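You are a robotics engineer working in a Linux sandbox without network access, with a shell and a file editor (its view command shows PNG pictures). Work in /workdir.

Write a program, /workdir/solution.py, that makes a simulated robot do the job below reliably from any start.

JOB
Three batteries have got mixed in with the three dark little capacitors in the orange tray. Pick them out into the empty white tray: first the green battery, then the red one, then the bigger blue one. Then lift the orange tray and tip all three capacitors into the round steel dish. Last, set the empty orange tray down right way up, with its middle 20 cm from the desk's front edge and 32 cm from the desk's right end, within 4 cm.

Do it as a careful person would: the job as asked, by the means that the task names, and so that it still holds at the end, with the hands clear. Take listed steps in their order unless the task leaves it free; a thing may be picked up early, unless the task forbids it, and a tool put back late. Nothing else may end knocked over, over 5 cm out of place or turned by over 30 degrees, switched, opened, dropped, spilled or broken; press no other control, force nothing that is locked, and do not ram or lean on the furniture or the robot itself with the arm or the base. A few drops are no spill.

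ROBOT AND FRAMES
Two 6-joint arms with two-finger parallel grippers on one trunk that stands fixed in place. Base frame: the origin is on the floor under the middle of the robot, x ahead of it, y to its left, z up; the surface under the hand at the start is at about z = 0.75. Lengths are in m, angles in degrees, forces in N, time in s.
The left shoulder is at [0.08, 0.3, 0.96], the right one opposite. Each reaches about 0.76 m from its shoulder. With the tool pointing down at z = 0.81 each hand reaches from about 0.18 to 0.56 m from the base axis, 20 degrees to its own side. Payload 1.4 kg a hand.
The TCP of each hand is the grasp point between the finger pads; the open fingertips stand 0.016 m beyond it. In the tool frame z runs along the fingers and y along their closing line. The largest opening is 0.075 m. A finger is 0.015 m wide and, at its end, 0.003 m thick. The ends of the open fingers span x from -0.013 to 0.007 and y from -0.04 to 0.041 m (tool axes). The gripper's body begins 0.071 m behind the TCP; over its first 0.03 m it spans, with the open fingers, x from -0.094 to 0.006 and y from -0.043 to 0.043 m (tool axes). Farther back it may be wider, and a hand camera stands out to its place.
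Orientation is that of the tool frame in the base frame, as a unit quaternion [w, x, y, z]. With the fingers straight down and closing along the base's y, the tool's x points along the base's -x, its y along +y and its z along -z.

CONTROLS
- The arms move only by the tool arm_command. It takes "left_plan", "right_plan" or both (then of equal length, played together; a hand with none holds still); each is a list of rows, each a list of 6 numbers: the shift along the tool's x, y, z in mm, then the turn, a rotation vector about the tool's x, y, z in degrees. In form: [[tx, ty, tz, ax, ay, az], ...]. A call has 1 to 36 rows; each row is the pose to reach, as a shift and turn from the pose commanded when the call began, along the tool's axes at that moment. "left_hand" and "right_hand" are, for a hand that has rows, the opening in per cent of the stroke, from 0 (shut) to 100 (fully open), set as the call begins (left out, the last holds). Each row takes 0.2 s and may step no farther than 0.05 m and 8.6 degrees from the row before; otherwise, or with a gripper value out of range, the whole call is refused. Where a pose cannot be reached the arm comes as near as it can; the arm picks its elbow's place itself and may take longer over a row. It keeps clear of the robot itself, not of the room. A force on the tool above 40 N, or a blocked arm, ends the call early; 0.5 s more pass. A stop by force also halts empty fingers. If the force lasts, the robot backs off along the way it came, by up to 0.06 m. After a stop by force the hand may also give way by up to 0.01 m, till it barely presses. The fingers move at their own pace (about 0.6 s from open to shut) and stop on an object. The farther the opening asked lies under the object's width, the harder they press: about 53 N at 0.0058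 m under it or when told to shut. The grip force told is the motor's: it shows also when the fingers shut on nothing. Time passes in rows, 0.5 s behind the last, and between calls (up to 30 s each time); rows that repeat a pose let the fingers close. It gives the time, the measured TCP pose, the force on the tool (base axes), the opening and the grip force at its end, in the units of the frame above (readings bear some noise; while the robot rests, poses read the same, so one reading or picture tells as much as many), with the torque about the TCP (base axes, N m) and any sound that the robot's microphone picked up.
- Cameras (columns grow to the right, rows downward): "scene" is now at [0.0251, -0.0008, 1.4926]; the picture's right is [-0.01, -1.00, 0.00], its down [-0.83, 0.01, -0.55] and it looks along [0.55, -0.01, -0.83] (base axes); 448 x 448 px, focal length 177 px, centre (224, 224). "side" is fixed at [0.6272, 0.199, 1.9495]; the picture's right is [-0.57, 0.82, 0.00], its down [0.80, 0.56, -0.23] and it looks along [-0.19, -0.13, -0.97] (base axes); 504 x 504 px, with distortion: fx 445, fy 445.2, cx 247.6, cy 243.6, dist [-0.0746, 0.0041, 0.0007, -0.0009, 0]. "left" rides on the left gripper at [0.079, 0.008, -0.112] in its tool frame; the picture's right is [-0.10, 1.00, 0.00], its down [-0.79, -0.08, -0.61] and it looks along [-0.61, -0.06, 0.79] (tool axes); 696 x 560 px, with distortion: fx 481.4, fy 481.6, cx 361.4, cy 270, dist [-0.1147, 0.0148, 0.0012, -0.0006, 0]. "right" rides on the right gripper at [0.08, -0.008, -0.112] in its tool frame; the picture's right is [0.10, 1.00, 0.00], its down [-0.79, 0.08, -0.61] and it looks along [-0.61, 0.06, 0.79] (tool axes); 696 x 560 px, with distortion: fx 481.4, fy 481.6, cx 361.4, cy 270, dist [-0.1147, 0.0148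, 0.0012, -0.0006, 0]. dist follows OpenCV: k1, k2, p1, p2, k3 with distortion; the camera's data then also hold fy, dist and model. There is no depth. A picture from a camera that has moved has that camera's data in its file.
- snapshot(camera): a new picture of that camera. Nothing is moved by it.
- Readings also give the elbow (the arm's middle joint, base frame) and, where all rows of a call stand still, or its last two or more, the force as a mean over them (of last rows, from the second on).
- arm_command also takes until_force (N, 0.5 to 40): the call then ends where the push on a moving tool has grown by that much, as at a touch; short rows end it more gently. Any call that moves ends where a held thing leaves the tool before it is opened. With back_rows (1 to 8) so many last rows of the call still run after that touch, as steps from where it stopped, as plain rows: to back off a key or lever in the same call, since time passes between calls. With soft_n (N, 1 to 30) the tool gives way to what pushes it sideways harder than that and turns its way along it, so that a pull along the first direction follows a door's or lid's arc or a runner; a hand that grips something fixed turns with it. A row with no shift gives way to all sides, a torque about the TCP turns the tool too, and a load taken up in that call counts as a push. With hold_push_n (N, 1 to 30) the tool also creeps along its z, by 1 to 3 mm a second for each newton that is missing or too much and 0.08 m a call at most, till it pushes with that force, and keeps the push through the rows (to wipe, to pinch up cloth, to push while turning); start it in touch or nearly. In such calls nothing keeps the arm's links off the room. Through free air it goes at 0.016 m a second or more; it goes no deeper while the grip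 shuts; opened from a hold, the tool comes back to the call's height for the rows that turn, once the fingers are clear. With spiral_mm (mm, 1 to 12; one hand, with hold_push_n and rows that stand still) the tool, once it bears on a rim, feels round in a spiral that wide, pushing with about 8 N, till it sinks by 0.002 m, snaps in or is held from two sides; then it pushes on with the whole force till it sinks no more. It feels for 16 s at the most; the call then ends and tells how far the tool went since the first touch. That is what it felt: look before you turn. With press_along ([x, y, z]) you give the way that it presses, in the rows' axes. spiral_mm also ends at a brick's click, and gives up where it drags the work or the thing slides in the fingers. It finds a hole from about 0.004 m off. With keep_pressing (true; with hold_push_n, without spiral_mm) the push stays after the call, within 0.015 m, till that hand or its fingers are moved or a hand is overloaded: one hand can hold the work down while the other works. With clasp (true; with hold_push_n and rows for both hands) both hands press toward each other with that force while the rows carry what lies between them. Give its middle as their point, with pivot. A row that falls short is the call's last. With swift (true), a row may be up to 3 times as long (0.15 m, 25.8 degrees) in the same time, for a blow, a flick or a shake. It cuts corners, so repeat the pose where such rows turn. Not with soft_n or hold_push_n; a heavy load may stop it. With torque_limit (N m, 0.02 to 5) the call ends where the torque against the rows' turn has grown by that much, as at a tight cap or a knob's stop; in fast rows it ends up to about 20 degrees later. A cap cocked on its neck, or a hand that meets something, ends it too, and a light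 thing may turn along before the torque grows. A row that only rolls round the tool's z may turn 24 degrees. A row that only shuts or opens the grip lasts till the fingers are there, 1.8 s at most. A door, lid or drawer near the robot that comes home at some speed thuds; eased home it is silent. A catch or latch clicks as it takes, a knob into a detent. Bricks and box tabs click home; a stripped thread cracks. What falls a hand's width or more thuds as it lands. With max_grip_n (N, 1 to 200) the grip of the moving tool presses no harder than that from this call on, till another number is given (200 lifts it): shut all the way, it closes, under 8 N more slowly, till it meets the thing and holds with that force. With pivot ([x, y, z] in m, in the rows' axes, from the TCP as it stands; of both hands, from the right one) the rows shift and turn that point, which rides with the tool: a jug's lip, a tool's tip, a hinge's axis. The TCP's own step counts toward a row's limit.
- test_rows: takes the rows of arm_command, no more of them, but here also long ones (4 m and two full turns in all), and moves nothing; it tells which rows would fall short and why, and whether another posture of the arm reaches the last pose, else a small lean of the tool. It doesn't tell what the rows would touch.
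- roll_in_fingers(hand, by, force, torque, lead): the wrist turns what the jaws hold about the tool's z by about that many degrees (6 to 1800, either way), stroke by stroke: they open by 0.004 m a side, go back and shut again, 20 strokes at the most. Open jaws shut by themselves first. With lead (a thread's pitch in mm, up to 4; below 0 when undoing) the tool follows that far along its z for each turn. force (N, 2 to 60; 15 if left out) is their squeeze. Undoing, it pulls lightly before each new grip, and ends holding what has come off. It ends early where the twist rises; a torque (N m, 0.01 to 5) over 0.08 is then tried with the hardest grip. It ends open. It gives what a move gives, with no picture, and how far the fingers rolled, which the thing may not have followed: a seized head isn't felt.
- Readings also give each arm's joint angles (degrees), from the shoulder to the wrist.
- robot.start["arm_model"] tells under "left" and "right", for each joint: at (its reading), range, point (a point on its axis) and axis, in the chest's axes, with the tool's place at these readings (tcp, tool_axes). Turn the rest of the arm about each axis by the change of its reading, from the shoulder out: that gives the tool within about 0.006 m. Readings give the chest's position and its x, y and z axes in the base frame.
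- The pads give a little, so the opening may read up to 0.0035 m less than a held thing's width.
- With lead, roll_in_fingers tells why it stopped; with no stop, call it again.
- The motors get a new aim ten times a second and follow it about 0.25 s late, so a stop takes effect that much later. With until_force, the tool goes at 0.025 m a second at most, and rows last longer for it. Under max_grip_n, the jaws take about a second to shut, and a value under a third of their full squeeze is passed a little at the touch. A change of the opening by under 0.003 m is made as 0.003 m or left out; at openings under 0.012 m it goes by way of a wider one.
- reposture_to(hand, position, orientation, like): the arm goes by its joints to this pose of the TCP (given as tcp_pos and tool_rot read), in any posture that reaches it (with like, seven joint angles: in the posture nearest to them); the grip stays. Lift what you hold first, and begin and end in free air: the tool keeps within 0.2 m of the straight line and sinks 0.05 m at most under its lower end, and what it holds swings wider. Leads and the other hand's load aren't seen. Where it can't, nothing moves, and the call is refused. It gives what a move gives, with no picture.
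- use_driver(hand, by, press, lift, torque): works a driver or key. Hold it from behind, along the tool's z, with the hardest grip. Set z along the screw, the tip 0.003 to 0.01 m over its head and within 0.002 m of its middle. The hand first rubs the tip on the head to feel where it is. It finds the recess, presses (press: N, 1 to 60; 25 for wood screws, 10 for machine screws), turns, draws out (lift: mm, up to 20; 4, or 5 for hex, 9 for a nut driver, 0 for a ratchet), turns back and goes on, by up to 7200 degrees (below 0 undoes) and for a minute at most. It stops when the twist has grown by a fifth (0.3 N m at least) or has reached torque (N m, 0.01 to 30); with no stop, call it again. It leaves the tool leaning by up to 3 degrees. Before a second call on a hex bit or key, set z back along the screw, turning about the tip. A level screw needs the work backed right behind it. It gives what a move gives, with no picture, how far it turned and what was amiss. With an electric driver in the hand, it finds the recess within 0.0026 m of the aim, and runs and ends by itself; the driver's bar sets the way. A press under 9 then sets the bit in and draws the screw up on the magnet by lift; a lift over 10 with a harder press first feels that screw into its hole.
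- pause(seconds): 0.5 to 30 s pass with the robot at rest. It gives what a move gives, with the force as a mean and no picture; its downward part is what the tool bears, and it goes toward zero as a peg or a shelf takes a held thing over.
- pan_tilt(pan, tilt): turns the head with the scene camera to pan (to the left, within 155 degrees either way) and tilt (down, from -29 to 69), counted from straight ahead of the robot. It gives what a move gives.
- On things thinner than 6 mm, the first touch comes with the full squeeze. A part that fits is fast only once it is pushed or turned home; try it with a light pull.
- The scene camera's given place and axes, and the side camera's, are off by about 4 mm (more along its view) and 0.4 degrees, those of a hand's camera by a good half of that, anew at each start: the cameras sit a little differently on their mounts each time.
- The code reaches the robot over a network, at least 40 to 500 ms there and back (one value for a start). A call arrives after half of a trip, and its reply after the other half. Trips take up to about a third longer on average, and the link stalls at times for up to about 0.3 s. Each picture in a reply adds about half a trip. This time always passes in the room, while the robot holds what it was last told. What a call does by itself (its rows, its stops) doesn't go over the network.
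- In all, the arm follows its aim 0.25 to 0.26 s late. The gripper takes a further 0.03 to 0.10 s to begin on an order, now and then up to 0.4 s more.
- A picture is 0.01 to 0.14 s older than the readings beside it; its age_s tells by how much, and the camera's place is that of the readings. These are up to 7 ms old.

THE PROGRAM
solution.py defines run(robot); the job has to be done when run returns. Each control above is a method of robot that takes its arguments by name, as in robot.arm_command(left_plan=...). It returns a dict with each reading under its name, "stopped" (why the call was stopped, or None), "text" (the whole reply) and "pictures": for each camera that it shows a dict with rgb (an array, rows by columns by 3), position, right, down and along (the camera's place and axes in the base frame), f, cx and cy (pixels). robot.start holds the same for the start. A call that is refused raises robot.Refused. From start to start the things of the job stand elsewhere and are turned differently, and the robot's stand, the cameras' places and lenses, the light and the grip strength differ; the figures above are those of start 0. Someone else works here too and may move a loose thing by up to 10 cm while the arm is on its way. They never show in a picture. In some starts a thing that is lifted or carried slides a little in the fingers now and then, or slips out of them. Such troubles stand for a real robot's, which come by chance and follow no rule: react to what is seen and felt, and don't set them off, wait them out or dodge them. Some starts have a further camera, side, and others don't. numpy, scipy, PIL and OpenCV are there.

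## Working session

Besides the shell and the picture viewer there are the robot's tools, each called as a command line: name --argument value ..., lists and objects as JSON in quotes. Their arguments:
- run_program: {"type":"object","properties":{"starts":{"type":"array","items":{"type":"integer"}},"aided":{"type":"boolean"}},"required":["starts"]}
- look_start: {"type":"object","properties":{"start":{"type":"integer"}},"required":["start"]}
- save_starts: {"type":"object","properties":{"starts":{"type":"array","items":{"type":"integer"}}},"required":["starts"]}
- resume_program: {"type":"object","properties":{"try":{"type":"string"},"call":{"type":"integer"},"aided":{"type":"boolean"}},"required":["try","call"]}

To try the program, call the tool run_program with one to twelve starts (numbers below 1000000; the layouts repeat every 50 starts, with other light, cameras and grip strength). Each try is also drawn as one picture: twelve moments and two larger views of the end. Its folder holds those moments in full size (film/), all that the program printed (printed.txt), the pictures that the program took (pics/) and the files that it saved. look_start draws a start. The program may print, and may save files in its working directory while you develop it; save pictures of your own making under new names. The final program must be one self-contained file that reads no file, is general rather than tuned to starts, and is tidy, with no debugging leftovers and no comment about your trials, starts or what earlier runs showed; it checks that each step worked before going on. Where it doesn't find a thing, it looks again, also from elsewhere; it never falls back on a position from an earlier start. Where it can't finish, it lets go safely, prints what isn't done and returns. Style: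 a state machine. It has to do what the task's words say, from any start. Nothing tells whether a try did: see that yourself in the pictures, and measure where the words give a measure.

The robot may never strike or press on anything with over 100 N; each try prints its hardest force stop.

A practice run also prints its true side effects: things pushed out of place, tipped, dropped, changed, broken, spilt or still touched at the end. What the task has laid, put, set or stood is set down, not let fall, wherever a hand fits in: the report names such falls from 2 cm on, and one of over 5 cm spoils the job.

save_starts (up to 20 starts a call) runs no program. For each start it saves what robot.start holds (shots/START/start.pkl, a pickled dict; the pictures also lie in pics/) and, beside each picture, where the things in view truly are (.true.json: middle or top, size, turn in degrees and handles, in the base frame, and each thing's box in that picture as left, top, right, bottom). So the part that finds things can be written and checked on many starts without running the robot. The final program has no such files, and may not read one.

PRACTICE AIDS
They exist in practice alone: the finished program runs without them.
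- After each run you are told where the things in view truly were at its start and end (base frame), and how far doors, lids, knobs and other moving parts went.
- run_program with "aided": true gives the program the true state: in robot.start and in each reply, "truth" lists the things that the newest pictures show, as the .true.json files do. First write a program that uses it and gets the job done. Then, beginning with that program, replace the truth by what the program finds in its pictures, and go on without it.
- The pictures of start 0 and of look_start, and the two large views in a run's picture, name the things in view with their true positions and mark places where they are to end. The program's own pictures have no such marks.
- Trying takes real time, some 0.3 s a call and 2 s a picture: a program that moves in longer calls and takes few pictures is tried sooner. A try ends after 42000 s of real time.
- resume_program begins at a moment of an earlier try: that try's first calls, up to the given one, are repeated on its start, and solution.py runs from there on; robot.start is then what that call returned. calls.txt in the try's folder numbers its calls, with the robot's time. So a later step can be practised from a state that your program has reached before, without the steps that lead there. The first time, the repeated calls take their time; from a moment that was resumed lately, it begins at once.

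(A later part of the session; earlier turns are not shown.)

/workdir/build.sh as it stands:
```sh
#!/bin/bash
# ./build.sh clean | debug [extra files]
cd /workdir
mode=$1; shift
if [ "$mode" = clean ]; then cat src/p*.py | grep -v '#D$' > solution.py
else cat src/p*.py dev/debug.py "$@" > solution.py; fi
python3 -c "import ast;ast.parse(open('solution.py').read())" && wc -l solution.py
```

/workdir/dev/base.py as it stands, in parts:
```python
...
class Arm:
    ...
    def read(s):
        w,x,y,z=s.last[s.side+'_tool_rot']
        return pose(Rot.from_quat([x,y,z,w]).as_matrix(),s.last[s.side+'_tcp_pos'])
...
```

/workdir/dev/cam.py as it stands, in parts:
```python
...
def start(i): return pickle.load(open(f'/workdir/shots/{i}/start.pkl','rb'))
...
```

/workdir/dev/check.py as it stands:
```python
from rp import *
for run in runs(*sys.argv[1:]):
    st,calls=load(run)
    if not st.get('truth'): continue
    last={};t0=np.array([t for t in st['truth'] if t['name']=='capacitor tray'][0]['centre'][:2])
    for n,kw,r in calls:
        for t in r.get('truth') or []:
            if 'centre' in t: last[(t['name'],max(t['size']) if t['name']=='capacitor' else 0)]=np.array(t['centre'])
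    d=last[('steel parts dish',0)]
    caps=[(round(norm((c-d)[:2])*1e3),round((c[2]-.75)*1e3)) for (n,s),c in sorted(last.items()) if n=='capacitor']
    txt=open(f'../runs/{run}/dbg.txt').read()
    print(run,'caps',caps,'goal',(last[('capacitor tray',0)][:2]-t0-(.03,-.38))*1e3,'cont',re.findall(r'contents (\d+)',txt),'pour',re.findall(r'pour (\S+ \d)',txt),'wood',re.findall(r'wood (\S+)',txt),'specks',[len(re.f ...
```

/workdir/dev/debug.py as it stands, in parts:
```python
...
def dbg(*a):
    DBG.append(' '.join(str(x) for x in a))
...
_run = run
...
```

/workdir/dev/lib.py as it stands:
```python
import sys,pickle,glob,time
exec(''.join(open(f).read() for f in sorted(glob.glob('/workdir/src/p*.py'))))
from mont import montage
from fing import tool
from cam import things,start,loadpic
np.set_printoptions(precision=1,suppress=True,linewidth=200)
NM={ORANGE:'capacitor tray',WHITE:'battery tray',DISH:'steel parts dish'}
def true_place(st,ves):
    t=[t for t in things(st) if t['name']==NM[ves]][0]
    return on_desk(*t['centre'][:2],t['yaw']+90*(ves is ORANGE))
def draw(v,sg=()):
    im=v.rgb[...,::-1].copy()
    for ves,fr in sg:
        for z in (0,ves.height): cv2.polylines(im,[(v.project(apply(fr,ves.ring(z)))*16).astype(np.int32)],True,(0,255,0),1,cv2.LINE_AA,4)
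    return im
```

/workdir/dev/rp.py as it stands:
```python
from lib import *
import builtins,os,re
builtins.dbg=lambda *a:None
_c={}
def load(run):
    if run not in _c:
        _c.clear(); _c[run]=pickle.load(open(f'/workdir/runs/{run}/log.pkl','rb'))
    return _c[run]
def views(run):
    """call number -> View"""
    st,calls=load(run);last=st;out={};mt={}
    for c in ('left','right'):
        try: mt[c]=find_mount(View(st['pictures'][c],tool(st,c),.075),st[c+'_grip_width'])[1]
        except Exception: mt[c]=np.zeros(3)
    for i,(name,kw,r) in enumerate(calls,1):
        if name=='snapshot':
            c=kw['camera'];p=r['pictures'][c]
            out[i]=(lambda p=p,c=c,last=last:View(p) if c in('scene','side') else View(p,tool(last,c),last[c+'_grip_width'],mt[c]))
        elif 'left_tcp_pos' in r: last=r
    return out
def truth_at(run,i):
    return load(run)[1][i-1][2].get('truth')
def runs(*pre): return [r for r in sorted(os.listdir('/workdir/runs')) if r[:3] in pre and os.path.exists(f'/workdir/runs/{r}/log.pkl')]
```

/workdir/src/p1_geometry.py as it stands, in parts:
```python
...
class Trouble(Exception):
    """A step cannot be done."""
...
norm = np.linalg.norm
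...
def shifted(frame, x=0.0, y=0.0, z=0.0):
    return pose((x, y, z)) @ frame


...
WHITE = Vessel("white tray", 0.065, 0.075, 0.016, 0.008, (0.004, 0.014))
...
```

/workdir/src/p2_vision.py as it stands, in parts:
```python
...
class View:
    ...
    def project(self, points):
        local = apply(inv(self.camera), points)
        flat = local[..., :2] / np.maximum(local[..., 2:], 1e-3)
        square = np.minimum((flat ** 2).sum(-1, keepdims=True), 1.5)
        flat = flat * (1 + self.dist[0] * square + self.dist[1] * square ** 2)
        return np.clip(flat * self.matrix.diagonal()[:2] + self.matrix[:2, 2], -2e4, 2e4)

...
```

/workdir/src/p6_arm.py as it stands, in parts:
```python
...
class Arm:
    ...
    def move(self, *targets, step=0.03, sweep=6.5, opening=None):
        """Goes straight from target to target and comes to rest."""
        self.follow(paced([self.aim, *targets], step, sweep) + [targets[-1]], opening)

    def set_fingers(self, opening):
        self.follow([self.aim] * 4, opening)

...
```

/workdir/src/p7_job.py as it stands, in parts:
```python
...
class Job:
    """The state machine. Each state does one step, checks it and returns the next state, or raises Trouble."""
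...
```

run_program --starts '[23,24,25,26,27,28,29,30,31,32]' --aided true

```text
start 23: the program ran to its end; ended at 195 s after 131 calls; force stops 0; side effects: none; picture: runs/013_start23/film.png
truly, at the start (base frame, m): small battery middle [0.555, 0.24, 0.759], turned 0.0 degrees; battery tray middle [0.56, 0.404, 0.758], turned 6.0 degrees; small battery middle [0.555, 0.2, 0.759], turned 0.0 degrees; aa battery middle [0.555, 0.16, 0.761], turned 0.0 degrees; capacitor tray middle [0.57, 0.2, 0.76], turned -90.0 degrees; steel parts dish middle [0.523, 0.007, 0.771], turned 112.0 degrees; capacitor middle [0.605, 0.249, 0.759], turned -90.0 degrees; capacitor middle [0.608, 0.209, 0.758], turned -90.0 degrees; capacitor middle [0.605, 0.164, 0.76], turned -90.0 degrees; bare desk strip top [0.53, 0.07, 0.75], turned -90.0 degrees; power resistor middle [0.736, -0.308, 0.758], turned -84.0 degrees; glass fuse middle [0.742, -0.202, 0.757], turned -98.0 degrees; precision screwdriver middle [0.773, -0.421, 0.756], turned -6.0 degrees; power resistor middle [0.78, -0.31, 0.758], turned -89.0 degrees; case screw middle [0.752, 0.158, 0.756], turned 50.0 degrees; parts tray middle [0.785, -0.27, 0.758], turned -92.0 degrees
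truly, at the end (base frame, m): small battery middle [0.554, 0.436, 0.759], turned -1.0 degrees; battery tray middle [0.56, 0.404, 0.758], turned 6.0 degrees; small battery middle [0.553, 0.404, 0.759], turned -1.0 degrees; aa battery middle [0.548, 0.369, 0.761], turned -1.0 degrees; capacitor tray middle [0.615, -0.168, 0.76], turned -118.0 degrees; steel parts dish middle [0.503, -0.049, 0.771], turned 112.0 degrees; capacitor middle [0.524, -0.033, 0.769], turned 104.0 degrees; capacitor middle [0.498, -0.039, 0.77], turned -34.0 degrees; bare desk strip top [0.53, 0.07, 0.75], turned -90.0 degrees
truly, parts that move: computer power button slides from 0 (shut) to 2 (open) mm: -0 at the start, -0 to -0 on the way, -0 at the end
off goal [12.2 11.8]
The job is done.

start 24: the program ran to its end; ended at 207 s after 130 calls; force stops 0; side effects: none; picture: runs/013_start24/film.png
truly, at the start (base frame, m): small battery middle [0.505, 0.19, 0.759], turned 0.0 degrees; battery tray middle [0.506, 0.354, 0.758], turned -95.0 degrees; small battery middle [0.505, 0.15, 0.759], turned 0.0 degrees; aa battery middle [0.505, 0.11, 0.761], turned 0.0 degrees; capacitor tray middle [0.52, 0.15, 0.76], turned -90.0 degrees; steel parts dish middle [0.44, -0.042, 0.771], turned -72.0 degrees; capacitor middle [0.555, 0.199, 0.759], turned -90.0 degrees; capacitor middle [0.555, 0.114, 0.76], turned -90.0 degrees; bare desk strip top [0.48, 0.02, 0.75], turned -90.0 degrees; power resistor middle [0.686, -0.358, 0.758], turned -84.0 degrees; glass fuse middle [0.692, -0.252, 0.757], turned -98.0 degrees; power resistor middle [0.73, -0.36, 0.758], turned -89.0 degrees; blown fuse middle [0.732, -0.254, 0.757], turned -88.0 degrees; parts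 tray middle [0.735, -0.32, 0.758], turned -92.0 degrees; precision screwdriver middle [0.723, -0.471, 0.756], turned -6.0 degrees; precision screwdriver middle [0.733, -0.504, 0.756], turned 3.0 degrees
truly, at the end (base frame, m): small battery middle [0.504, 0.386, 0.759], turned -3.0 degrees; battery tray middle [0.506, 0.354, 0.758], turned -95.0 degrees; small battery middle [0.499, 0.352, 0.759], turned -3.0 degrees; aa battery middle [0.492, 0.319, 0.761], turned -3.0 degrees; capacitor tray middle [0.552, -0.231, 0.76], turned -92.0 degrees; steel parts dish middle [0.44, -0.042, 0.771], turned -72.0 degrees; capacitor middle [0.461, 0.005, 0.769], turned -53.0 degrees; capacitor middle [0.435, -0.017, 0.77], turned -64.0 degrees; bare desk strip top [0.48, 0.02, 0.75], turned -90.0 degrees
truly, parts that move: computer power button slides from 0 (shut) to 2 (open) mm: -0 at the start, -0 to -0 on the way, -0 at the end
off goal [-2.5 -1.5]
The job is done.

start 25: the program ran to its end; ended at 205 s after 129 calls; force stops 0; side effects: none; picture: runs/013_start25/film.png
truly, at the start (base frame, m): small battery middle [0.505, 0.19, 0.759], turned 0.0 degrees; battery tray middle [0.524, 0.392, 0.758], turned -23.0 degrees; small battery middle [0.505, 0.15, 0.759], turned 0.0 degrees; aa battery middle [0.505, 0.11, 0.761], turned 0.0 degrees; capacitor tray middle [0.52, 0.15, 0.76], turned -90.0 degrees; steel parts dish middle [0.517, -0.056, 0.771], turned 94.0 degrees; capacitor middle [0.555, 0.199, 0.759], turned -90.0 degrees; capacitor middle [0.555, 0.114, 0.76], turned -90.0 degrees; bare desk strip top [0.48, 0.02, 0.75], turned -90.0 degrees; power resistor middle [0.686, -0.358, 0.758], turned -84.0 degrees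; glass fuse middle [0.692, -0.252, 0.757], turned -98.0 degrees; power resistor middle [0.73, -0.36, 0.758], turned -89.0 degrees; blown fuse middle [0.732, -0.254, 0.757], turned -88.0 degrees; parts tray middle [0.735, -0.32, 0.758], turned -92.0 degrees; precision screwdriver middle [0.723, -0.471, 0.756], turned -6.0 degrees; case screw middle [0.702, 0.108, 0.756], turned 50.0 degrees
truly, at the end (base frame, m): small battery middle [0.519, 0.429, 0.759], turned 4.0 degrees; battery tray middle [0.524, 0.392, 0.758], turned -23.0 degrees; small battery middle [0.514, 0.397, 0.759], turned 1.0 degrees; aa battery middle [0.517, 0.356, 0.761], turned 1.0 degrees; capacitor tray middle [0.557, -0.244, 0.76], turned -90.0 degrees; steel parts dish middle [0.517, -0.056, 0.771], turned 94.0 degrees; capacitor middle [0.499, -0.023, 0.769], turned -89.0 degrees; capacitor middle [0.563, -0.05, 0.77], turned 77.0 degrees; bare desk strip top [0.48, 0.02, 0.75], turned -90.0 degrees
truly, parts that move: computer power button slides from 0 (shut) to 2 (open) mm: -0 at the start, -0 to -0 on the way, -0 at the end
off goal [ 4.9 -8. ]
The job is done.

start 26: the program ran to its end; ended at 242 s after 127 calls; force stops 0; side effects: none; picture: runs/013_start26/film.png
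truly, at the start (base frame, m): small battery middle [0.505, 0.19, 0.759], turned 0.0 degrees; battery tray middle [0.501, 0.346, 0.758], turned 160.0 degrees; small battery middle [0.505, 0.15, 0.759], turned 0.0 degrees; aa battery middle [0.505, 0.11, 0.761], turned 0.0 degrees; capacitor tray middle [0.52, 0.15, 0.76], turned -90.0 degrees; steel parts dish middle [0.461, -0.056, 0.771], turned 174.0 degrees; capacitor middle [0.555, 0.199, 0.759], turned -90.0 degrees; capacitor middle [0.555, 0.114, 0.76], turned -90.0 degrees; bare desk strip top [0.48, 0.02, 0.75], turned -90.0 degrees; power resistor middle [0.686, -0.358, 0.758], turned -84.0 degrees; glass fuse middle [0.692, -0.252, 0.757], turned -98.0 degrees; power resistor middle [0.73, -0.36, 0.758], turned -89.0 degrees; blown fuse middle [0.732, -0.254, 0.757], turned -88.0 degrees; parts tray middle [0.735, -0.32, 0.758], turned -92.0 degrees; precision screwdriver middle [0.723, -0.471, 0.756], turned -6.0 degrees; precision screwdriver middle [0.733, -0.504, 0.756], turned 3.0 degrees
truly, at the end (base frame, m): small battery middle [0.493, 0.377, 0.759], turned 1.0 degrees; battery tray middle [0.501, 0.346, 0.758], turned 160.0 degrees; small battery middle [0.496, 0.349, 0.759], turned 0.0 degrees; aa battery middle [0.489, 0.313, 0.761], turned 0.0 degrees; capacitor tray middle [0.551, -0.234, 0.76], turned -91.0 degrees; steel parts dish middle [0.461, -0.056, 0.771], turned 174.0 degrees; capacitor middle [0.471, -0.033, 0.769], turned 154.0 degrees; capacitor middle [0.46, -0.06, 0.77], turned -76.0 degrees; bare desk strip top [0.48, 0.02, 0.75], turned -90.0 degrees
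off goal [-1.9 -0.9]
The job is done.

start 27: the program ran to its end; ended at 203 s after 128 calls; force stops 0; side effects: none; picture: runs/013_start27/film.png
truly, at the start (base frame, m): small battery middle [0.455, 0.19, 0.759], turned 0.0 degrees; battery tray middle [0.455, 0.345, 0.758], turned -43.0 degrees; small battery middle [0.455, 0.15, 0.759], turned 0.0 degrees; aa battery middle [0.455, 0.11, 0.761], turned 0.0 degrees; capacitor tray middle [0.47, 0.15, 0.76], turned -90.0 degrees; steel parts dish middle [0.445, -0.039, 0.771], turned -96.0 degrees; capacitor middle [0.505, 0.199, 0.759], turned -90.0 degrees; capacitor middle [0.508, 0.159, 0.758], turned -90.0 degrees; capacitor middle [0.505, 0.114, 0.76], turned -90.0 degrees; bare desk strip top [0.43, 0.02, 0.75], turned -90.0 degrees; power resistor middle [0.636, -0.358, 0.758], turned -84.0 degrees; glass fuse middle [0.642, -0.252, 0.757], turned -98.0 degrees; power resistor middle [0.68, -0.36, 0.758], turned -89.0 degrees; blown fuse middle [0.682, -0.254, 0.757], turned -88.0 degrees; parts tray middle [0.685, -0.32, 0.758], turned -92.0 degrees; precision screwdriver middle [0.673, -0.471, 0.756], turned -6.0 degrees
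truly, at the end (base frame, m): small battery middle [0.462, 0.379, 0.759], turned -1.0 degrees; battery tray middle [0.455, 0.345, 0.758], turned -43.0 degrees; small battery middle [0.45, 0.344, 0.759], turned -1.0 degrees; aa battery middle [0.444, 0.318, 0.761], turned 179.0 degrees; capacitor tray middle [0.505, -0.243, 0.76], turned -92.0 degrees; steel parts dish middle [0.445, -0.039, 0.771], turned -96.0 degrees; capacitor middle [0.49, -0.053, 0.769], turned 99.0 degrees; capacitor middle [0.429, -0.012, 0.77], turned 8.0 degrees; bare desk strip top [0.43, 0.02, 0.75], turned -90.0 degrees; plastic jug middle [0.534, 0.687, 0.818], turned -10.0 degrees
off goal [ 5.2 -6.3]
The job is done.

start 28: the program ran to its end; ended at 227 s after 129 calls; force stops 0; side effects: none; picture: runs/013_start28/film.png
truly, at the start (base frame, m): small battery middle [0.505, 0.24, 0.759], turned 0.0 degrees; battery tray middle [0.51, 0.418, 0.758], turned -104.0 degrees; small battery middle [0.505, 0.2, 0.759], turned 0.0 degrees; aa battery middle [0.505, 0.16, 0.761], turned 0.0 degrees; capacitor tray middle [0.52, 0.2, 0.76], turned -90.0 degrees; steel parts dish middle [0.487, 0.016, 0.771], turned -4.0 degrees; capacitor middle [0.555, 0.249, 0.759], turned -90.0 degrees; capacitor middle [0.558, 0.209, 0.758], turned -90.0 degrees; capacitor middle [0.555, 0.164, 0.76], turned -90.0 degrees; bare desk strip top [0.48, 0.07, 0.75], turned -90.0 degrees; power resistor middle [0.686, -0.308, 0.758], turned -84.0 degrees; glass fuse middle [0.692, -0.202, 0.757], turned -98.0 degrees; precision screwdriver middle [0.723, -0.421, 0.756], turned -6.0 degrees; power resistor middle [0.73, -0.31, 0.758], turned -89.0 degrees; case screw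 middle [0.702, 0.158, 0.756], turned 50.0 degrees; parts tray middle [0.735, -0.27, 0.758], turned -92.0 degrees
truly, at the end (base frame, m): small battery middle [0.506, 0.453, 0.759], turned -1.0 degrees; battery tray middle [0.51, 0.418, 0.758], turned -104.0 degrees; small battery middle [0.498, 0.42, 0.759], turned -2.0 degrees; aa battery middle [0.507, 0.39, 0.761], turned -1.0 degrees; capacitor tray middle [0.555, -0.174, 0.76], turned -90.0 degrees; steel parts dish middle [0.487, 0.016, 0.771], turned -4.0 degrees; capacitor middle [0.48, 0.02, 0.771], turned 83.0 degrees; capacitor middle [0.501, 0.042, 0.77], turned -55.0 degrees; bare desk strip top [0.48, 0.07, 0.75], turned -90.0 degrees
truly, parts that move: computer power button slides from 0 (shut) to 2 (open) mm: -0 at the start, -0 to -0 on the way, -0 at the end
off goal [2.1 5.5]
The job is done.

start 29: the program ran to its end; ended at 195 s after 131 calls; force stops 0; side effects: none; picture: runs/013_start29/film.png
truly, at the start (base frame, m): small battery middle [0.505, 0.19, 0.759], turned 0.0 degrees; battery tray middle [0.529, 0.435, 0.758], turned 15.0 degrees; small battery middle [0.505, 0.15, 0.759], turned 0.0 degrees; aa battery middle [0.505, 0.11, 0.761], turned 0.0 degrees; capacitor tray middle [0.52, 0.15, 0.76], turned -90.0 degrees; steel parts dish middle [0.559, -0.031, 0.771], turned 177.0 degrees; capacitor middle [0.555, 0.199, 0.759], turned -90.0 degrees; capacitor middle [0.555, 0.114, 0.76], turned -90.0 degrees; bare desk strip top [0.48, 0.02, 0.75], turned -90.0 degrees; power resistor middle [0.686, -0.358, 0.758], turned -84.0 degrees; glass fuse middle [0.692, -0.252, 0.757], turned -98.0 degrees; power resistor middle [0.73, -0.36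, 0.758], turned -89.0 degrees; parts tray middle [0.735, -0.32, 0.758], turned -92.0 degrees; precision screwdriver middle [0.723, -0.471, 0.756], turned -6.0 degrees; case screw middle [0.702, 0.108, 0.756], turned 50.0 degrees; precision screwdriver middle [0.733, -0.504, 0.756], turned 3.0 degrees
truly, at the end (base frame, m): small battery middle [0.528, 0.465, 0.759], turned -1.0 degrees; battery tray middle [0.529, 0.435, 0.758], turned 15.0 degrees; small battery middle [0.522, 0.433, 0.759], turned 0.0 degrees; aa battery middle [0.519, 0.392, 0.761], turned -1.0 degrees; capacitor tray middle [0.555, -0.235, 0.76], turned -89.0 degrees; steel parts dish middle [0.559, -0.031, 0.771], turned 177.0 degrees; capacitor middle [0.534, -0.036, 0.769], turned -28.0 degrees; capacitor middle [0.537, -0.078, 0.77], turned 151.0 degrees; bare desk strip top [0.48, 0.02, 0.75], turned -90.0 degrees
truly, parts that move: computer power button slides from 0 (shut) to 2 (open) mm: -0 at the start, -0 to -0 on the way, -0 at the end
off goal [ 4.7 -0.3]
The job is done.

start 30: the program ran to its end; ended at 276 s after 138 calls; force stops 0; side effects: none; picture: runs/013_start30/film.png
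truly, at the start (base frame, m): small battery middle [0.505, 0.19, 0.759], turned 0.0 degrees; battery tray middle [0.514, 0.38, 0.758], turned -170.0 degrees; small battery middle [0.505, 0.15, 0.759], turned 0.0 degrees; aa battery middle [0.505, 0.11, 0.761], turned 0.0 degrees; capacitor tray middle [0.52, 0.15, 0.76], turned -90.0 degrees; steel parts dish middle [0.499, -0.035, 0.771], turned 174.0 degrees; capacitor middle [0.555, 0.199, 0.759], turned -90.0 degrees; capacitor middle [0.555, 0.114, 0.76], turned -90.0 degrees; bare desk strip top [0.48, 0.02, 0.75], turned -90.0 degrees; power resistor middle [0.686, -0.358, 0.758], turned -84.0 degrees; glass fuse middle [0.692, -0.252, 0.757], turned -98.0 degrees; power resistor middle [0.73, -0.36, 0.758], turned -89.0 degrees; blown fuse middle [0.732, -0.254, 0.757], turned -88.0 degrees; parts tray middle [0.735, -0.32, 0.758], turned -92.0 degrees; precision screwdriver middle [0.723, -0.471, 0.756], turned -6.0 degrees; precision screwdriver middle [0.733, -0.504, 0.756], turned 3.0 degrees
truly, at the end (base frame, m): small battery middle [0.508, 0.413, 0.759], turned 0.0 degrees; battery tray middle [0.514, 0.38, 0.758], turned -170.0 degrees; small battery middle [0.51, 0.383, 0.759], turned -1.0 degrees; aa battery middle [0.501, 0.348, 0.761], turned -1.0 degrees; capacitor tray middle [0.547, -0.232, 0.76], turned -90.0 degrees; steel parts dish middle [0.499, -0.035, 0.771], turned 174.0 degrees; capacitor middle [0.522, -0.012, 0.769], turned 142.0 degrees; capacitor middle [0.507, -0.019, 0.77], turned -52.0 degrees; bare desk strip top [0.48, 0.02, 0.75], turned -90.0 degrees
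truly, parts that move: computer power button slides from 0 (shut) to 2 (open) mm: -0 at the start, -0 to -0 on the way, -0 at the end
off goal [-3.9 -0.4]
The job is done.

start 31: the program ran to its end; ended at 199 s after 130 calls; force stops 0; side effects: none; picture: runs/013_start31/film.png
truly, at the start (base frame, m): small battery middle [0.505, 0.14, 0.759], turned 0.0 degrees; battery tray middle [0.519, 0.337, 0.758], turned -74.0 degrees; small battery middle [0.505, 0.1, 0.759], turned 0.0 degrees; aa battery middle [0.505, 0.06, 0.761], turned 0.0 degrees; capacitor tray middle [0.52, 0.1, 0.76], turned -90.0 degrees; steel parts dish middle [0.434, -0.094, 0.771], turned -101.0 degrees; capacitor middle [0.555, 0.149, 0.759], turned -90.0 degrees; capacitor middle [0.558, 0.109, 0.758], turned -90.0 degrees; capacitor middle [0.555, 0.064, 0.76], turned -90.0 degrees; bare desk strip top [0.48, -0.03, 0.75], turned -90.0 degrees; glass fuse middle [0.692, -0.302, 0.757], turned -98.0 degrees; power resistor middle [0.686, -0.408, 0.758], turned -84.0 degrees; parts tray middle [0.735, -0.37, 0.758], turned -92.0 degrees; power resistor middle [0.73, -0.41, 0.758], turned -89.0 degrees; precision screwdriver middle [0.723, -0.521, 0.756], turned -6.0 degrees; plastic jug middle [0.584, 0.637, 0.818], turned -10.0 degrees
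truly, at the end (base frame, m): small battery middle [0.514, 0.37, 0.759], turned 3.0 degrees; battery tray middle [0.519, 0.337, 0.758], turned -74.0 degrees; small battery middle [0.509, 0.338, 0.759], turned 2.0 degrees; aa battery middle [0.505, 0.305, 0.761], turned 3.0 degrees; capacitor tray middle [0.557, -0.302, 0.76], turned -150.0 degrees; steel parts dish middle [0.471, -0.17, 0.771], turned -100.0 degrees; capacitor middle [0.437, -0.151, 0.769], turned -48.0 degrees; capacitor middle [0.44, -0.187, 0.77], turned 178.0 degrees; bare desk strip top [0.48, -0.03, 0.75], turned -90.0 degrees; plastic jug middle [0.584, 0.637, 0.818], turned -10.0 degrees
off goal [  4.5 -21.5]
The job is done.

start 32: the program ran to its end; ended at 205 s after 133 calls; force stops 0; side effects: none; picture: runs/013_start32/film.png
truly, at the start (base frame, m): small battery middle [0.505, 0.19, 0.759], turned 0.0 degrees; battery tray middle [0.503, 0.408, 0.758], turned 142.0 degrees; small battery middle [0.505, 0.15, 0.759], turned 0.0 degrees; aa battery middle [0.505, 0.11, 0.761], turned 0.0 degrees; capacitor tray middle [0.52, 0.15, 0.76], turned -90.0 degrees; steel parts dish middle [0.514, -0.039, 0.771], turned 95.0 degrees; capacitor middle [0.555, 0.199, 0.759], turned -90.0 degrees; capacitor middle [0.555, 0.114, 0.76], turned -90.0 degrees; bare desk strip top [0.48, 0.02, 0.75], turned -90.0 degrees; power resistor middle [0.686, -0.358, 0.758], turned -84.0 degrees; glass fuse middle [0.692, -0.252, 0.757], turned -98.0 degrees; power resistor middle [0.73, -0.36, 0.758], turned -89.0 degrees; blown fuse middle [0.732, -0.254, 0.757], turned -88.0 degrees; parts tray middle [0.735, -0.32, 0.758], turned -92.0 degrees; precision screwdriver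 middle [0.723, -0.471, 0.756], turned -6.0 degrees; case screw middle [0.702, 0.108, 0.756], turned 50.0 degrees
truly, at the end (base frame, m): small battery middle [0.506, 0.439, 0.759], turned 4.0 degrees; battery tray middle [0.503, 0.408, 0.758], turned 142.0 degrees; small battery middle [0.496, 0.408, 0.759], turned 3.0 degrees; aa battery middle [0.494, 0.372, 0.761], turned 4.0 degrees; capacitor tray middle [0.556, -0.217, 0.76], turned -88.0 degrees; steel parts dish middle [0.514, -0.039, 0.771], turned 95.0 degrees; capacitor middle [0.512, 0.016, 0.783], turned 156.0 degrees; capacitor middle [0.526, -0.065, 0.77], turned 73.0 degrees; bare desk strip top [0.48, 0.02, 0.75], turned -90.0 degrees
truly, parts that move: computer power button slides from 0 (shut) to 2 (open) mm: -0 at the start, -0 to -0 on the way, -0 at the end
off goal [ 6.4 16. ]
The job is done.
```

```bash
cd /workdir/dev && python3 check.py 013; grep -h -n "TROUBLE" ../runs/013_*/dbg.txt; for s in 23 31; do echo == $s; grep -n -E "TAKE|POUR|SET DOWN|SURVEY|steel dish|dish wood|pour |room " ../runs/013_start$s/dbg.txt | cut -c1-220; done
```

```text
013_start23 caps [(45, 18), (26, 19), (11, 20)] goal [15. 12.] cont ['0', '0'] pour ['0.8 7'] wood ['0.0'] specks [0, 0, 0] hand 0.23
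013_start24 caps [(26, 18), (51, 19), (25, 20)] goal [ 2. -1.] cont ['0', '0'] pour ['0.8 6'] wood ['0.0'] specks [0, 0, 0] hand 0.23
013_start25 caps [(45, 18), (38, 19), (46, 20)] goal [  7. -14.] cont ['0', '0'] pour ['0.8 7'] wood ['0.0'] specks [0, 0, 0] hand 0.23
013_start26 caps [(27, 18), (25, 19), (4, 20)] goal [ 1. -4.] cont ['0', '0'] pour ['0.8 6'] wood ['0.0'] specks [0, 0, 0] hand 0.22
013_start27 caps [(38, 18), (47, 19), (31, 20)] goal [  5. -13.] cont ['0', '0'] pour ['0.8 6'] wood ['0.0'] specks [0, 0, 0] hand 0.22
013_start28 caps [(14, 18), (8, 21), (30, 20)] goal [5. 6.] cont ['0', '0'] pour ['0.8 6'] wood ['0.0'] specks [0, 0, 0] hand 0.24
013_start29 caps [(24, 18), (25, 19), (52, 20)] goal [ 5. -5.] cont ['0', '0'] pour ['0.8 7'] wood ['0.0'] specks [0, 0, 0] hand 0.22
013_start30 caps [(2, 18), (33, 19), (18, 20)] goal [-3. -2.] cont ['0', '0'] pour ['0.8 7'] wood ['0.0'] specks [0, 0, 0] hand 0.26
013_start31 caps [(54, 18), (39, 19), (35, 20)] goal [  7. -22.] cont ['0', '0'] pour ['0.8 7'] wood ['0.0'] specks [0, 0, 0] hand 0.24
013_start32 caps [(45, 18), (55, 33), (29, 20)] goal [ 6. 13.] cont ['0', '0'] pour ['0.8 7'] wood ['0.0'] specks [0, 0, 0] hand 0.19
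== 23
1:SURVEY
5:room [ 605.9 -174. ] [array([574.1, 208.8]), array([563.9, 413.8]), array([524.3,  13.8])] specks []
115:TAKE TRAY
119:   sight steel dish [505.3 -54.7] yaw 72.5 s0.95 d0.7 e[-2.6 -0.4  0.9] TRUE [503. -49. 771.] 112.0 0
139:POUR
141:   pour 0.8 7
145:   dish wood 0.0
154:SET DOWN
170:SURVEY
173:room [ 605.9 -174. ] [array([561.6, 407.3]), array([505.3, -54.7]), array([537.5, 137.9])] specks []
174:TAKE TRAY
196:SET DOWN
212:SURVEY
215:room [ 605.9 -174. ] [array([561.6, 407.3]), array([505.3, -54.7]), array([ 618.8, -167.9])] specks []
== 31
1:SURVEY
5:room [ 551.8 -279.3] [array([520.8, 100.4]), array([520.1, 334.7]), array([428.7, -93.8])] specks []
117:TAKE TRAY
121:   sight steel dish [ 468.4 -180.7] yaw 52.0 s0.92 d4.7 e[-0.5  0.2  1.1] TRUE [ 471. -170.  771.] -100.0 0
141:POUR
143:   pour 0.8 7
146:   dish wood 0.0
155:SET DOWN
171:SURVEY
174:room [ 551.8 -279.3] [array([522.5, 337.5]), array([ 468.4, -180.7]), array([546.7,  -3.4])] specks []
175:TAKE TRAY
195:SET DOWN
212:SURVEY
215:room [ 551.8 -279.3] [array([522.5, 337.5]), array([ 468.4, -180.7]), array([ 555.8, -301.7])] specks []
```

View /workdir/runs/013_start32/film.png

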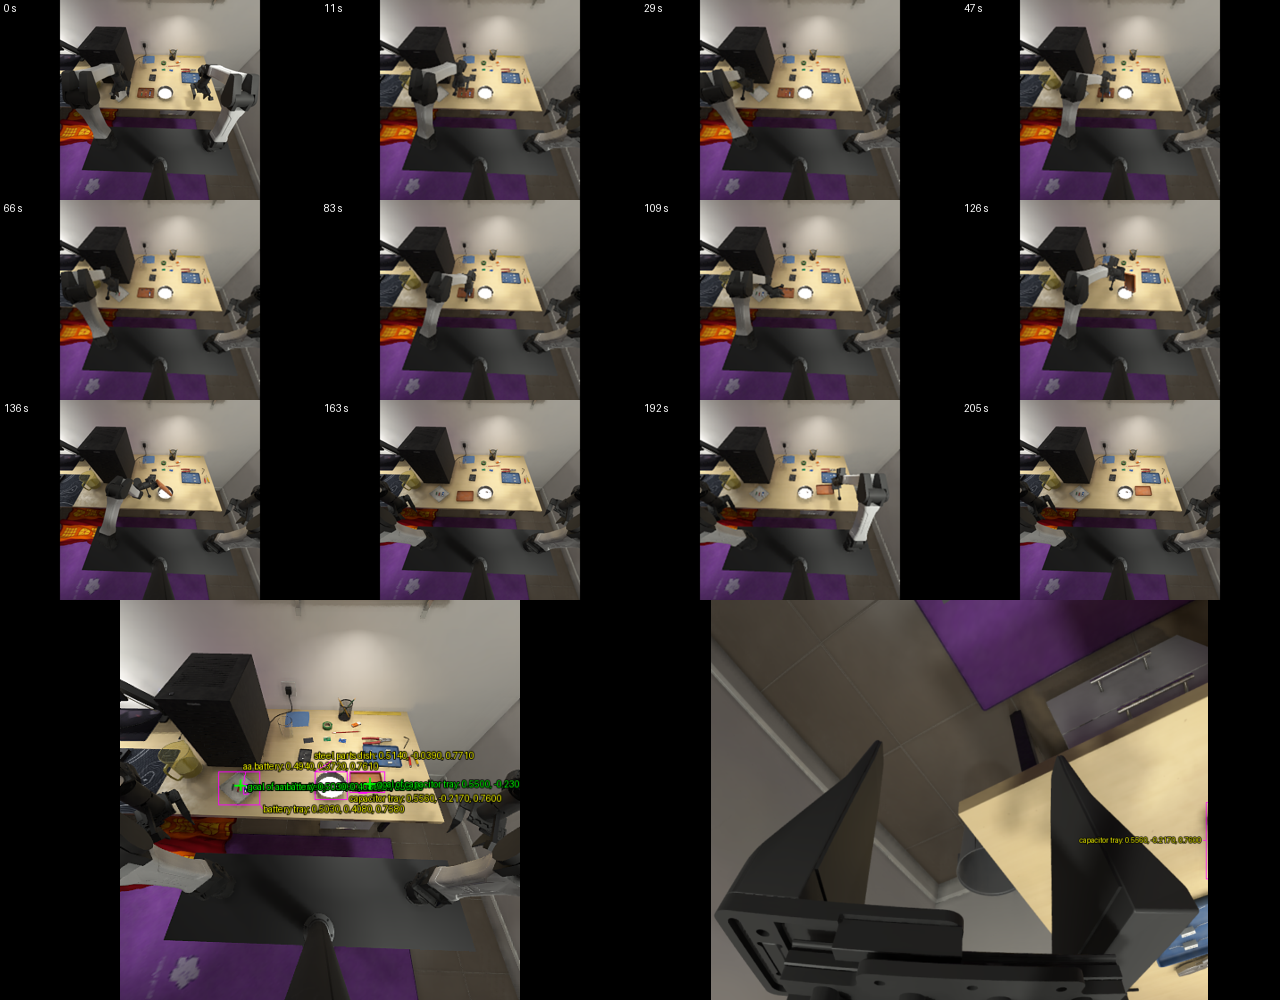

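```bash
cd /workdir/dev && cat > t_moved.py <<'EOF'
from rp import *
# when did loose vessels jump, and where were the hands then?
for run in runs(*sys.argv[1:]):
    st,calls=load(run); last={}; pos=None
    for i,(n,kw,r) in enumerate([('s',{},st)]+calls):
        if 'left_tcp_pos' in r: pos=(np.array(r['left_tcp_pos'])*1e3,np.array(r['right_tcp_pos'])*1e3)
        for t in r.get('truth') or []:
            if t['name'] in('steel parts dish','battery tray'):
                c=np.array(t['centre'])
                if t['name'] in last and norm(c-last[t['name']][1])>.004: print(run,t['name'],'between calls',last[t['name']][0],i,last[t['name']][1]*1e3,'->',c*1e3,'hands',*pos)
                last[t['name']]=(i,c)
EOF
python3 t_moved.py 013; sed -n 105,120p ../runs/013_start23/dbg.txt | cut -c1-170; ls ../runs/013_start32/pics | tail -12
python3 - <<'EOF'
from rp import *
run='013_start32'; st,calls=load(run)
ims=[]
for i,(n,kw,r) in enumerate(calls,1):
    if n=='snapshot' and i>95:
        for t in r.get('truth') or []:
            if t['name']=='capacitor': print(i,kw,np.array(t['centre'])*1e3,t['size'],t['tilt'])
EOF
```

```text
013_start23 steel parts dish between calls 70 71 [523.   7. 771.] -> [503. -49. 771.] hands [456.6  34.6 866.5] [ 220.  -459.3  940.3]
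013_start31 steel parts dish between calls 72 73 [434. -94. 771.] -> [ 471. -170.  771.] hands [361.  -66.1 866.4] [ 220.8 -460.   942.6]
   sight white tray [561.6 407.3] yaw 6.9 s0.97 d1.4 e[-0.7 -1.3  1.7] TRUE [560. 404. 758.] 6.0 0
   parts g[555.8 438.7]0 r[555.8 406.7]0 TRUE [553. 436. 759.]-1 [553. 404. 759.]-1 [549. 373. 800.]-1
  #65 l n5 t84.9 aim[546.6 373.8 787.9] lag[2.8 0.2 7. ] [ 0.6 -0.8  0.1] w12.7 F[-0.7 -0.4  1.5] m51 
  #66 l n6 t86.7 aim[543.9 373.5 760.9] lag[ 2.7 -0.4 14.4] [ 0.5 -0.7 -0. ] w12.7 F[-4.5 -1.1  4.7] m52 
   miss [-0.  -0.7  2.4]
  #67 l n2 t87.7 aim[543.9 373.5 777.3] lag[ 0.1 -0.7 -1.1] [ 0.5 -0.1  0.1] w12.7 F[-1.  -0.4 -0.8] m52 
  #68 l n4 t89.2 aim[543.9 373.5 777.3] lag[-0.6 -0.7 -1.2] [0.2 0.1 0. ] w24.8 F[-2.7 -0.6 -0.8] m52 
  #69 l n5 t90.8 aim[543.9 373.5 827.3] lag[-2.8 -1.5 -8.7] [0.  1.2 0.1] w24.8 F[ 0.2  0.2 -1.9] m48 
  #70 snap left
   parts g[556.  439.5]0 r[556.2 407.2]0 b[562.3 373.8]1 TRUE [554. 436. 759.]-1 [553. 404. 759.]-1 [548. 369. 761.]-1
TAKE TRAY
   grip left 0.8 (array([-53.5,  19.3,  22.9]), array([-0. , -5. , -8.7]))
  #71 l n13 t94.6 aim[455.9  33.2 864.2] lag[0.7 1.4 2.3] [-0.3 -0.2 -0.1] w74.8 F[-1.3  0.7  2.2] m43 
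  #72 snap left
   sight steel dish [505.3 -54.7] yaw 72.5 s0.95 d0.7 e[-2.6 -0.4  0.9] TRUE [503. -49. 771.] 112.0 0
  #73 l n7 t97.2 aim[498.8 204.3 863.4] lag[-0.5  0.2 -5.1] [0.4 0.6 0.1] w74.8 F[ 5.3 -1.  -1.3] m49 
131_right.json
131_right.png
134_right.json
134_right.png
147_right.json
147_right.png
150_right.json
150_right.png
157_right.json
157_right.png
160_scene.json
160_scene.png
96 {'camera': 'left'} [512.  16. 783.] [0.038, 0.009, 0.009] 90
96 {'camera': 'left'} [526. -65. 770.] [0.043, 0.012, 0.012] 135
104 {'camera': 'left'} [512.  16. 783.] [0.038, 0.009, 0.009] 90
104 {'camera': 'left'} [526. -65. 770.] [0.043, 0.012, 0.012] 135
106 {'camera': 'scene'} [512.  16. 783.] [0.038, 0.009, 0.009] 90
106 {'camera': 'scene'} [526. -65. 770.] [0.043, 0.012, 0.012] 135
108 {'camera': 'right'} [512.  16. 783.] [0.038, 0.009, 0.009] 90
108 {'camera': 'right'} [526. -65. 770.] [0.043, 0.012, 0.012] 135
110 {'camera': 'right'} [512.  16. 783.] [0.038, 0.009, 0.009] 90
110 {'camera': 'right'} [518. -84. 768.] [0.03, 0.007, 0.007] 90
110 {'camera': 'right'} [526. -65. 770.] [0.043, 0.012, 0.012] 135
122 {'camera': 'right'} [512.  16. 783.] [0.038, 0.009, 0.009] 90
122 {'camera': 'right'} [518. -84. 768.] [0.03, 0.007, 0.007] 90
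122 {'camera': 'right'} [526. -65. 770.] [0.043, 0.012, 0.012] 135
124 {'camera': 'right'} [512.  16. 783.] [0.038, 0.009, 0.009] 90
124 {'camera': 'right'} [526. -65. 770.] [0.043, 0.012, 0.012] 135
131 {'camera': 'right'} [512.  16. 783.] [0.038, 0.009, 0.009] 90
131 {'camera': 'right'} [518. -84. 768.] [0.03, 0.007, 0.007] 90
131 {'camera': 'right'} [526. -65. 770.] [0.043, 0.012, 0.012] 135
133 {'camera': 'scene'} [512.  16. 783.] [0.038, 0.009, 0.009] 90
133 {'camera': 'scene'} [518. -84. 768.] [0.03, 0.007, 0.007] 90
133 {'camera': 'scene'} [526. -65. 770.] [0.043, 0.012, 0.012] 135
```

```bash
cd /workdir/dev && python3 - <<'EOF'
from rp import *
run='013_start32'; st,calls=load(run)
ims=[calls[i-1][2]['pictures']['right']['rgb'] for i in (110,122)]
cv2.imwrite('/tmp/a.png',np.hstack(ims)[...,::-1])
EOF
```

```text
(no output)
```

View /tmp/a.png

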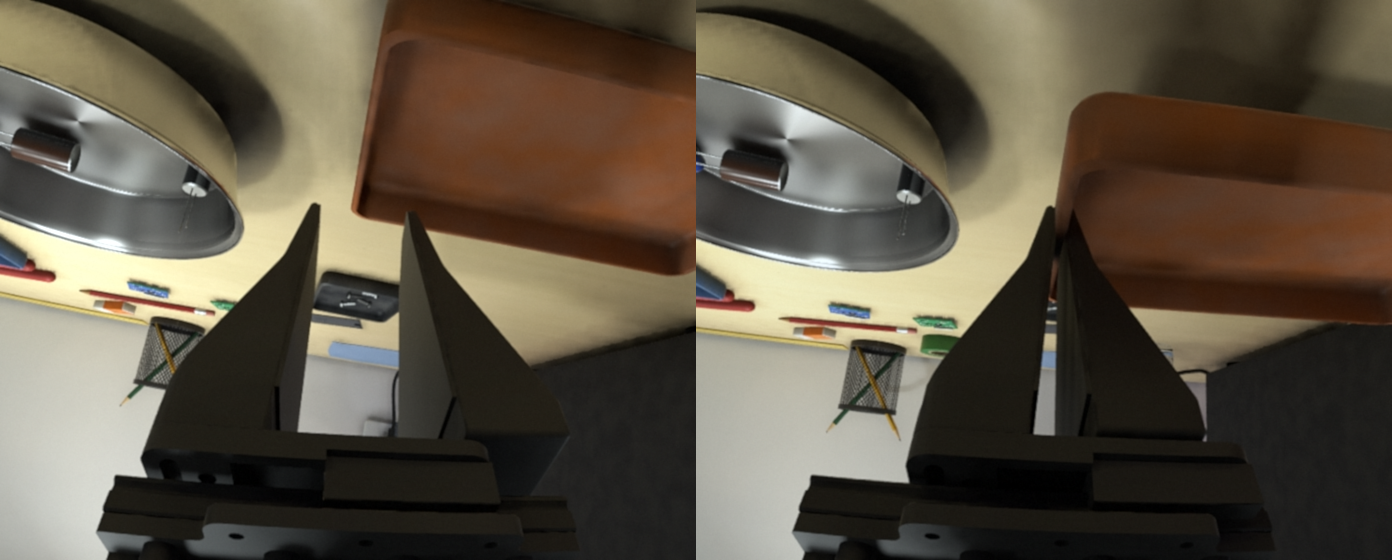

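```bash
cd /workdir/dev && python3 - <<'EOF'
from rp import *
run='013_start32'; st,calls=load(run)
ims=[]
for i,c in ((96,'left'),(104,'left'),(108,'right'),(131,'right')):
    p=calls[i-1][2]['pictures'][c]; v=views(run)[i]()
    u=v.project(np.array([.512,.016,.783])).astype(int)
    im=cv2.copyMakeBorder(p['rgb'],300,300,300,300,cv2.BORDER_CONSTANT)
    u=np.clip(u,-150,(800,700))+300
    ims.append(cv2.resize(im[u[1]-110:u[1]+110,u[0]-110:u[0]+110],(330,330)))
cv2.imwrite('/tmp/a.png',np.hstack(ims)[...,::-1])
EOF
```

```text
(no output)
```

View /tmp/a.png

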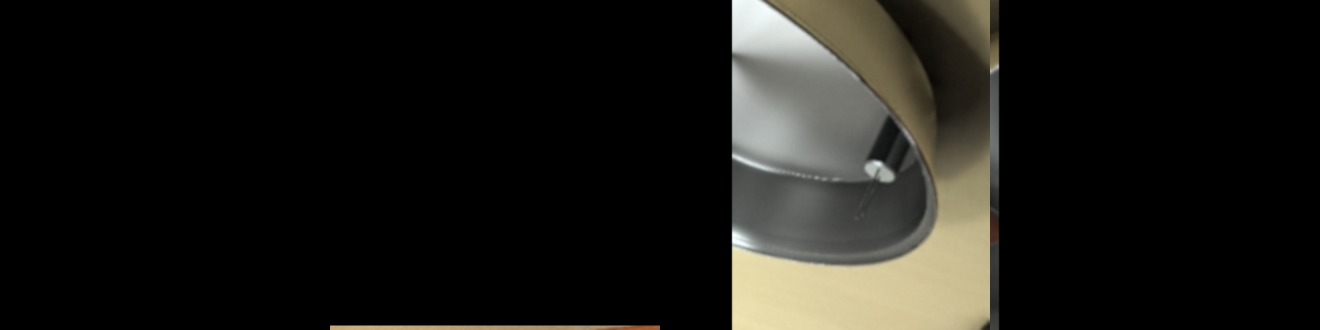

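```bash
cd /workdir/dev && cat > faults.py <<'EOF'
# fault injection for practice only
def experiment(robot):
    dish=[t for t in robot.start['truth'] if t['name']=='steel parts dish'][0]['centre']
    mode=min(MODES.items(),key=lambda kv:norm(np.array(kv[0])-dish[:2]))[1]
    print('FAULT',mode); dbg('FAULT',mode)
    kind,*args=mode.split(','); done=[]
    global plan_pour
    if kind=='left':      # first pour stops early
        real=Job.pour; rp=plan_pour
        def pour(self):
            global plan_pour
            if not done:
                done.append(1); n=int(args[0])
                plan_pour=lambda *a:(lambda w,t:(w,[t[0],t[0]]+t[:n]))(*rp(*a))
            try: return real(self)
            finally: plan_pour=rp
        Job.pour=pour
    if kind=='spill':     # first pour is beside the dish
        real=Job.pour; rp=plan_pour
        def pour(self):
            global plan_pour
            if not done:
                done.append(1); dx,dy=float(args[0]),float(args[1])
                plan_pour=lambda *a:(lambda w,t:(w,[shifted(x,dx,dy) for x in t]))(*rp(*a))
            try: return real(self)
            finally: plan_pour=rp
        Job.pour=pour
    if kind=='drop':      # a battery falls part way to the white tray
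        real=Job.place_part
        def place(self):
            if not done and self.part.name[0]==args[0]:
                done.append(1); arm=self.arm; f=float(args[1])
                d=(self.room.places[WHITE]-arm.aim)[:2,3]*f
                arm.move(shifted(arm.aim,*d)); arm.set_fingers(0.03); arm.set_fingers(0)
            return real(self)
        Job.place_part=place
    if kind=='tray':      # the full tray falls on its way
        real=Job.pour
        def pour(self):
            if not done:
                done.append(1); arm=self.arm
                arm.move(shifted(arm.aim,*map(float,args))); arm.set_fingers(0.03); arm.set_fingers(0)
            return real(self)
        Job.pour=pour
    if kind=='giveup':    # a state always fails
        def fail(self): raise Trouble('injected')
        setattr(Job,args[0],fail)
    _run(robot)
EOF
cat > mkexp.py <<'EOF'
import sys,json,glob,subprocess
m={}
for a in sys.argv[1:]:
    s,mode=a.split(':')
    for f in glob.glob(f'/workdir/shots/{int(s)%50}/pics/*scene*.true.json'):
        d=json.load(open(f)); d=d['things'] if isinstance(d,dict) and 'things' in d else d
        m[tuple([t for t in d if t['name']=='steel parts dish'][0]['centre'][:2])]=mode
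open('/tmp/extra.py','w').write(f'MODES={m!r}\n'+open('/workdir/dev/faults.py').read())
print(m); subprocess.run(['/workdir/build.sh','debug','/tmp/extra.py'])
EOF
python3 mkexp.py 24:left,2 25:left,3 26:drop,g,0.05 27:drop,r,0.5 28:drop,b,0.85 29:drop,b,0.55 30:spill,-0.02,0.075 32:spill,0.07,0.0
```

```text
1616 solution.py
{(0.44, -0.042): 'left,2', (0.517, -0.056): 'left,3', (0.461, -0.056): 'drop,g,0.05', (0.445, -0.039): 'drop,r,0.5', (0.487, 0.016): 'drop,b,0.85', (0.559, -0.031): 'drop,b,0.55', (0.499, -0.035): 'spill,-0.02,0.075', (0.514, -0.039): 'spill,0.07,0.0'}
```

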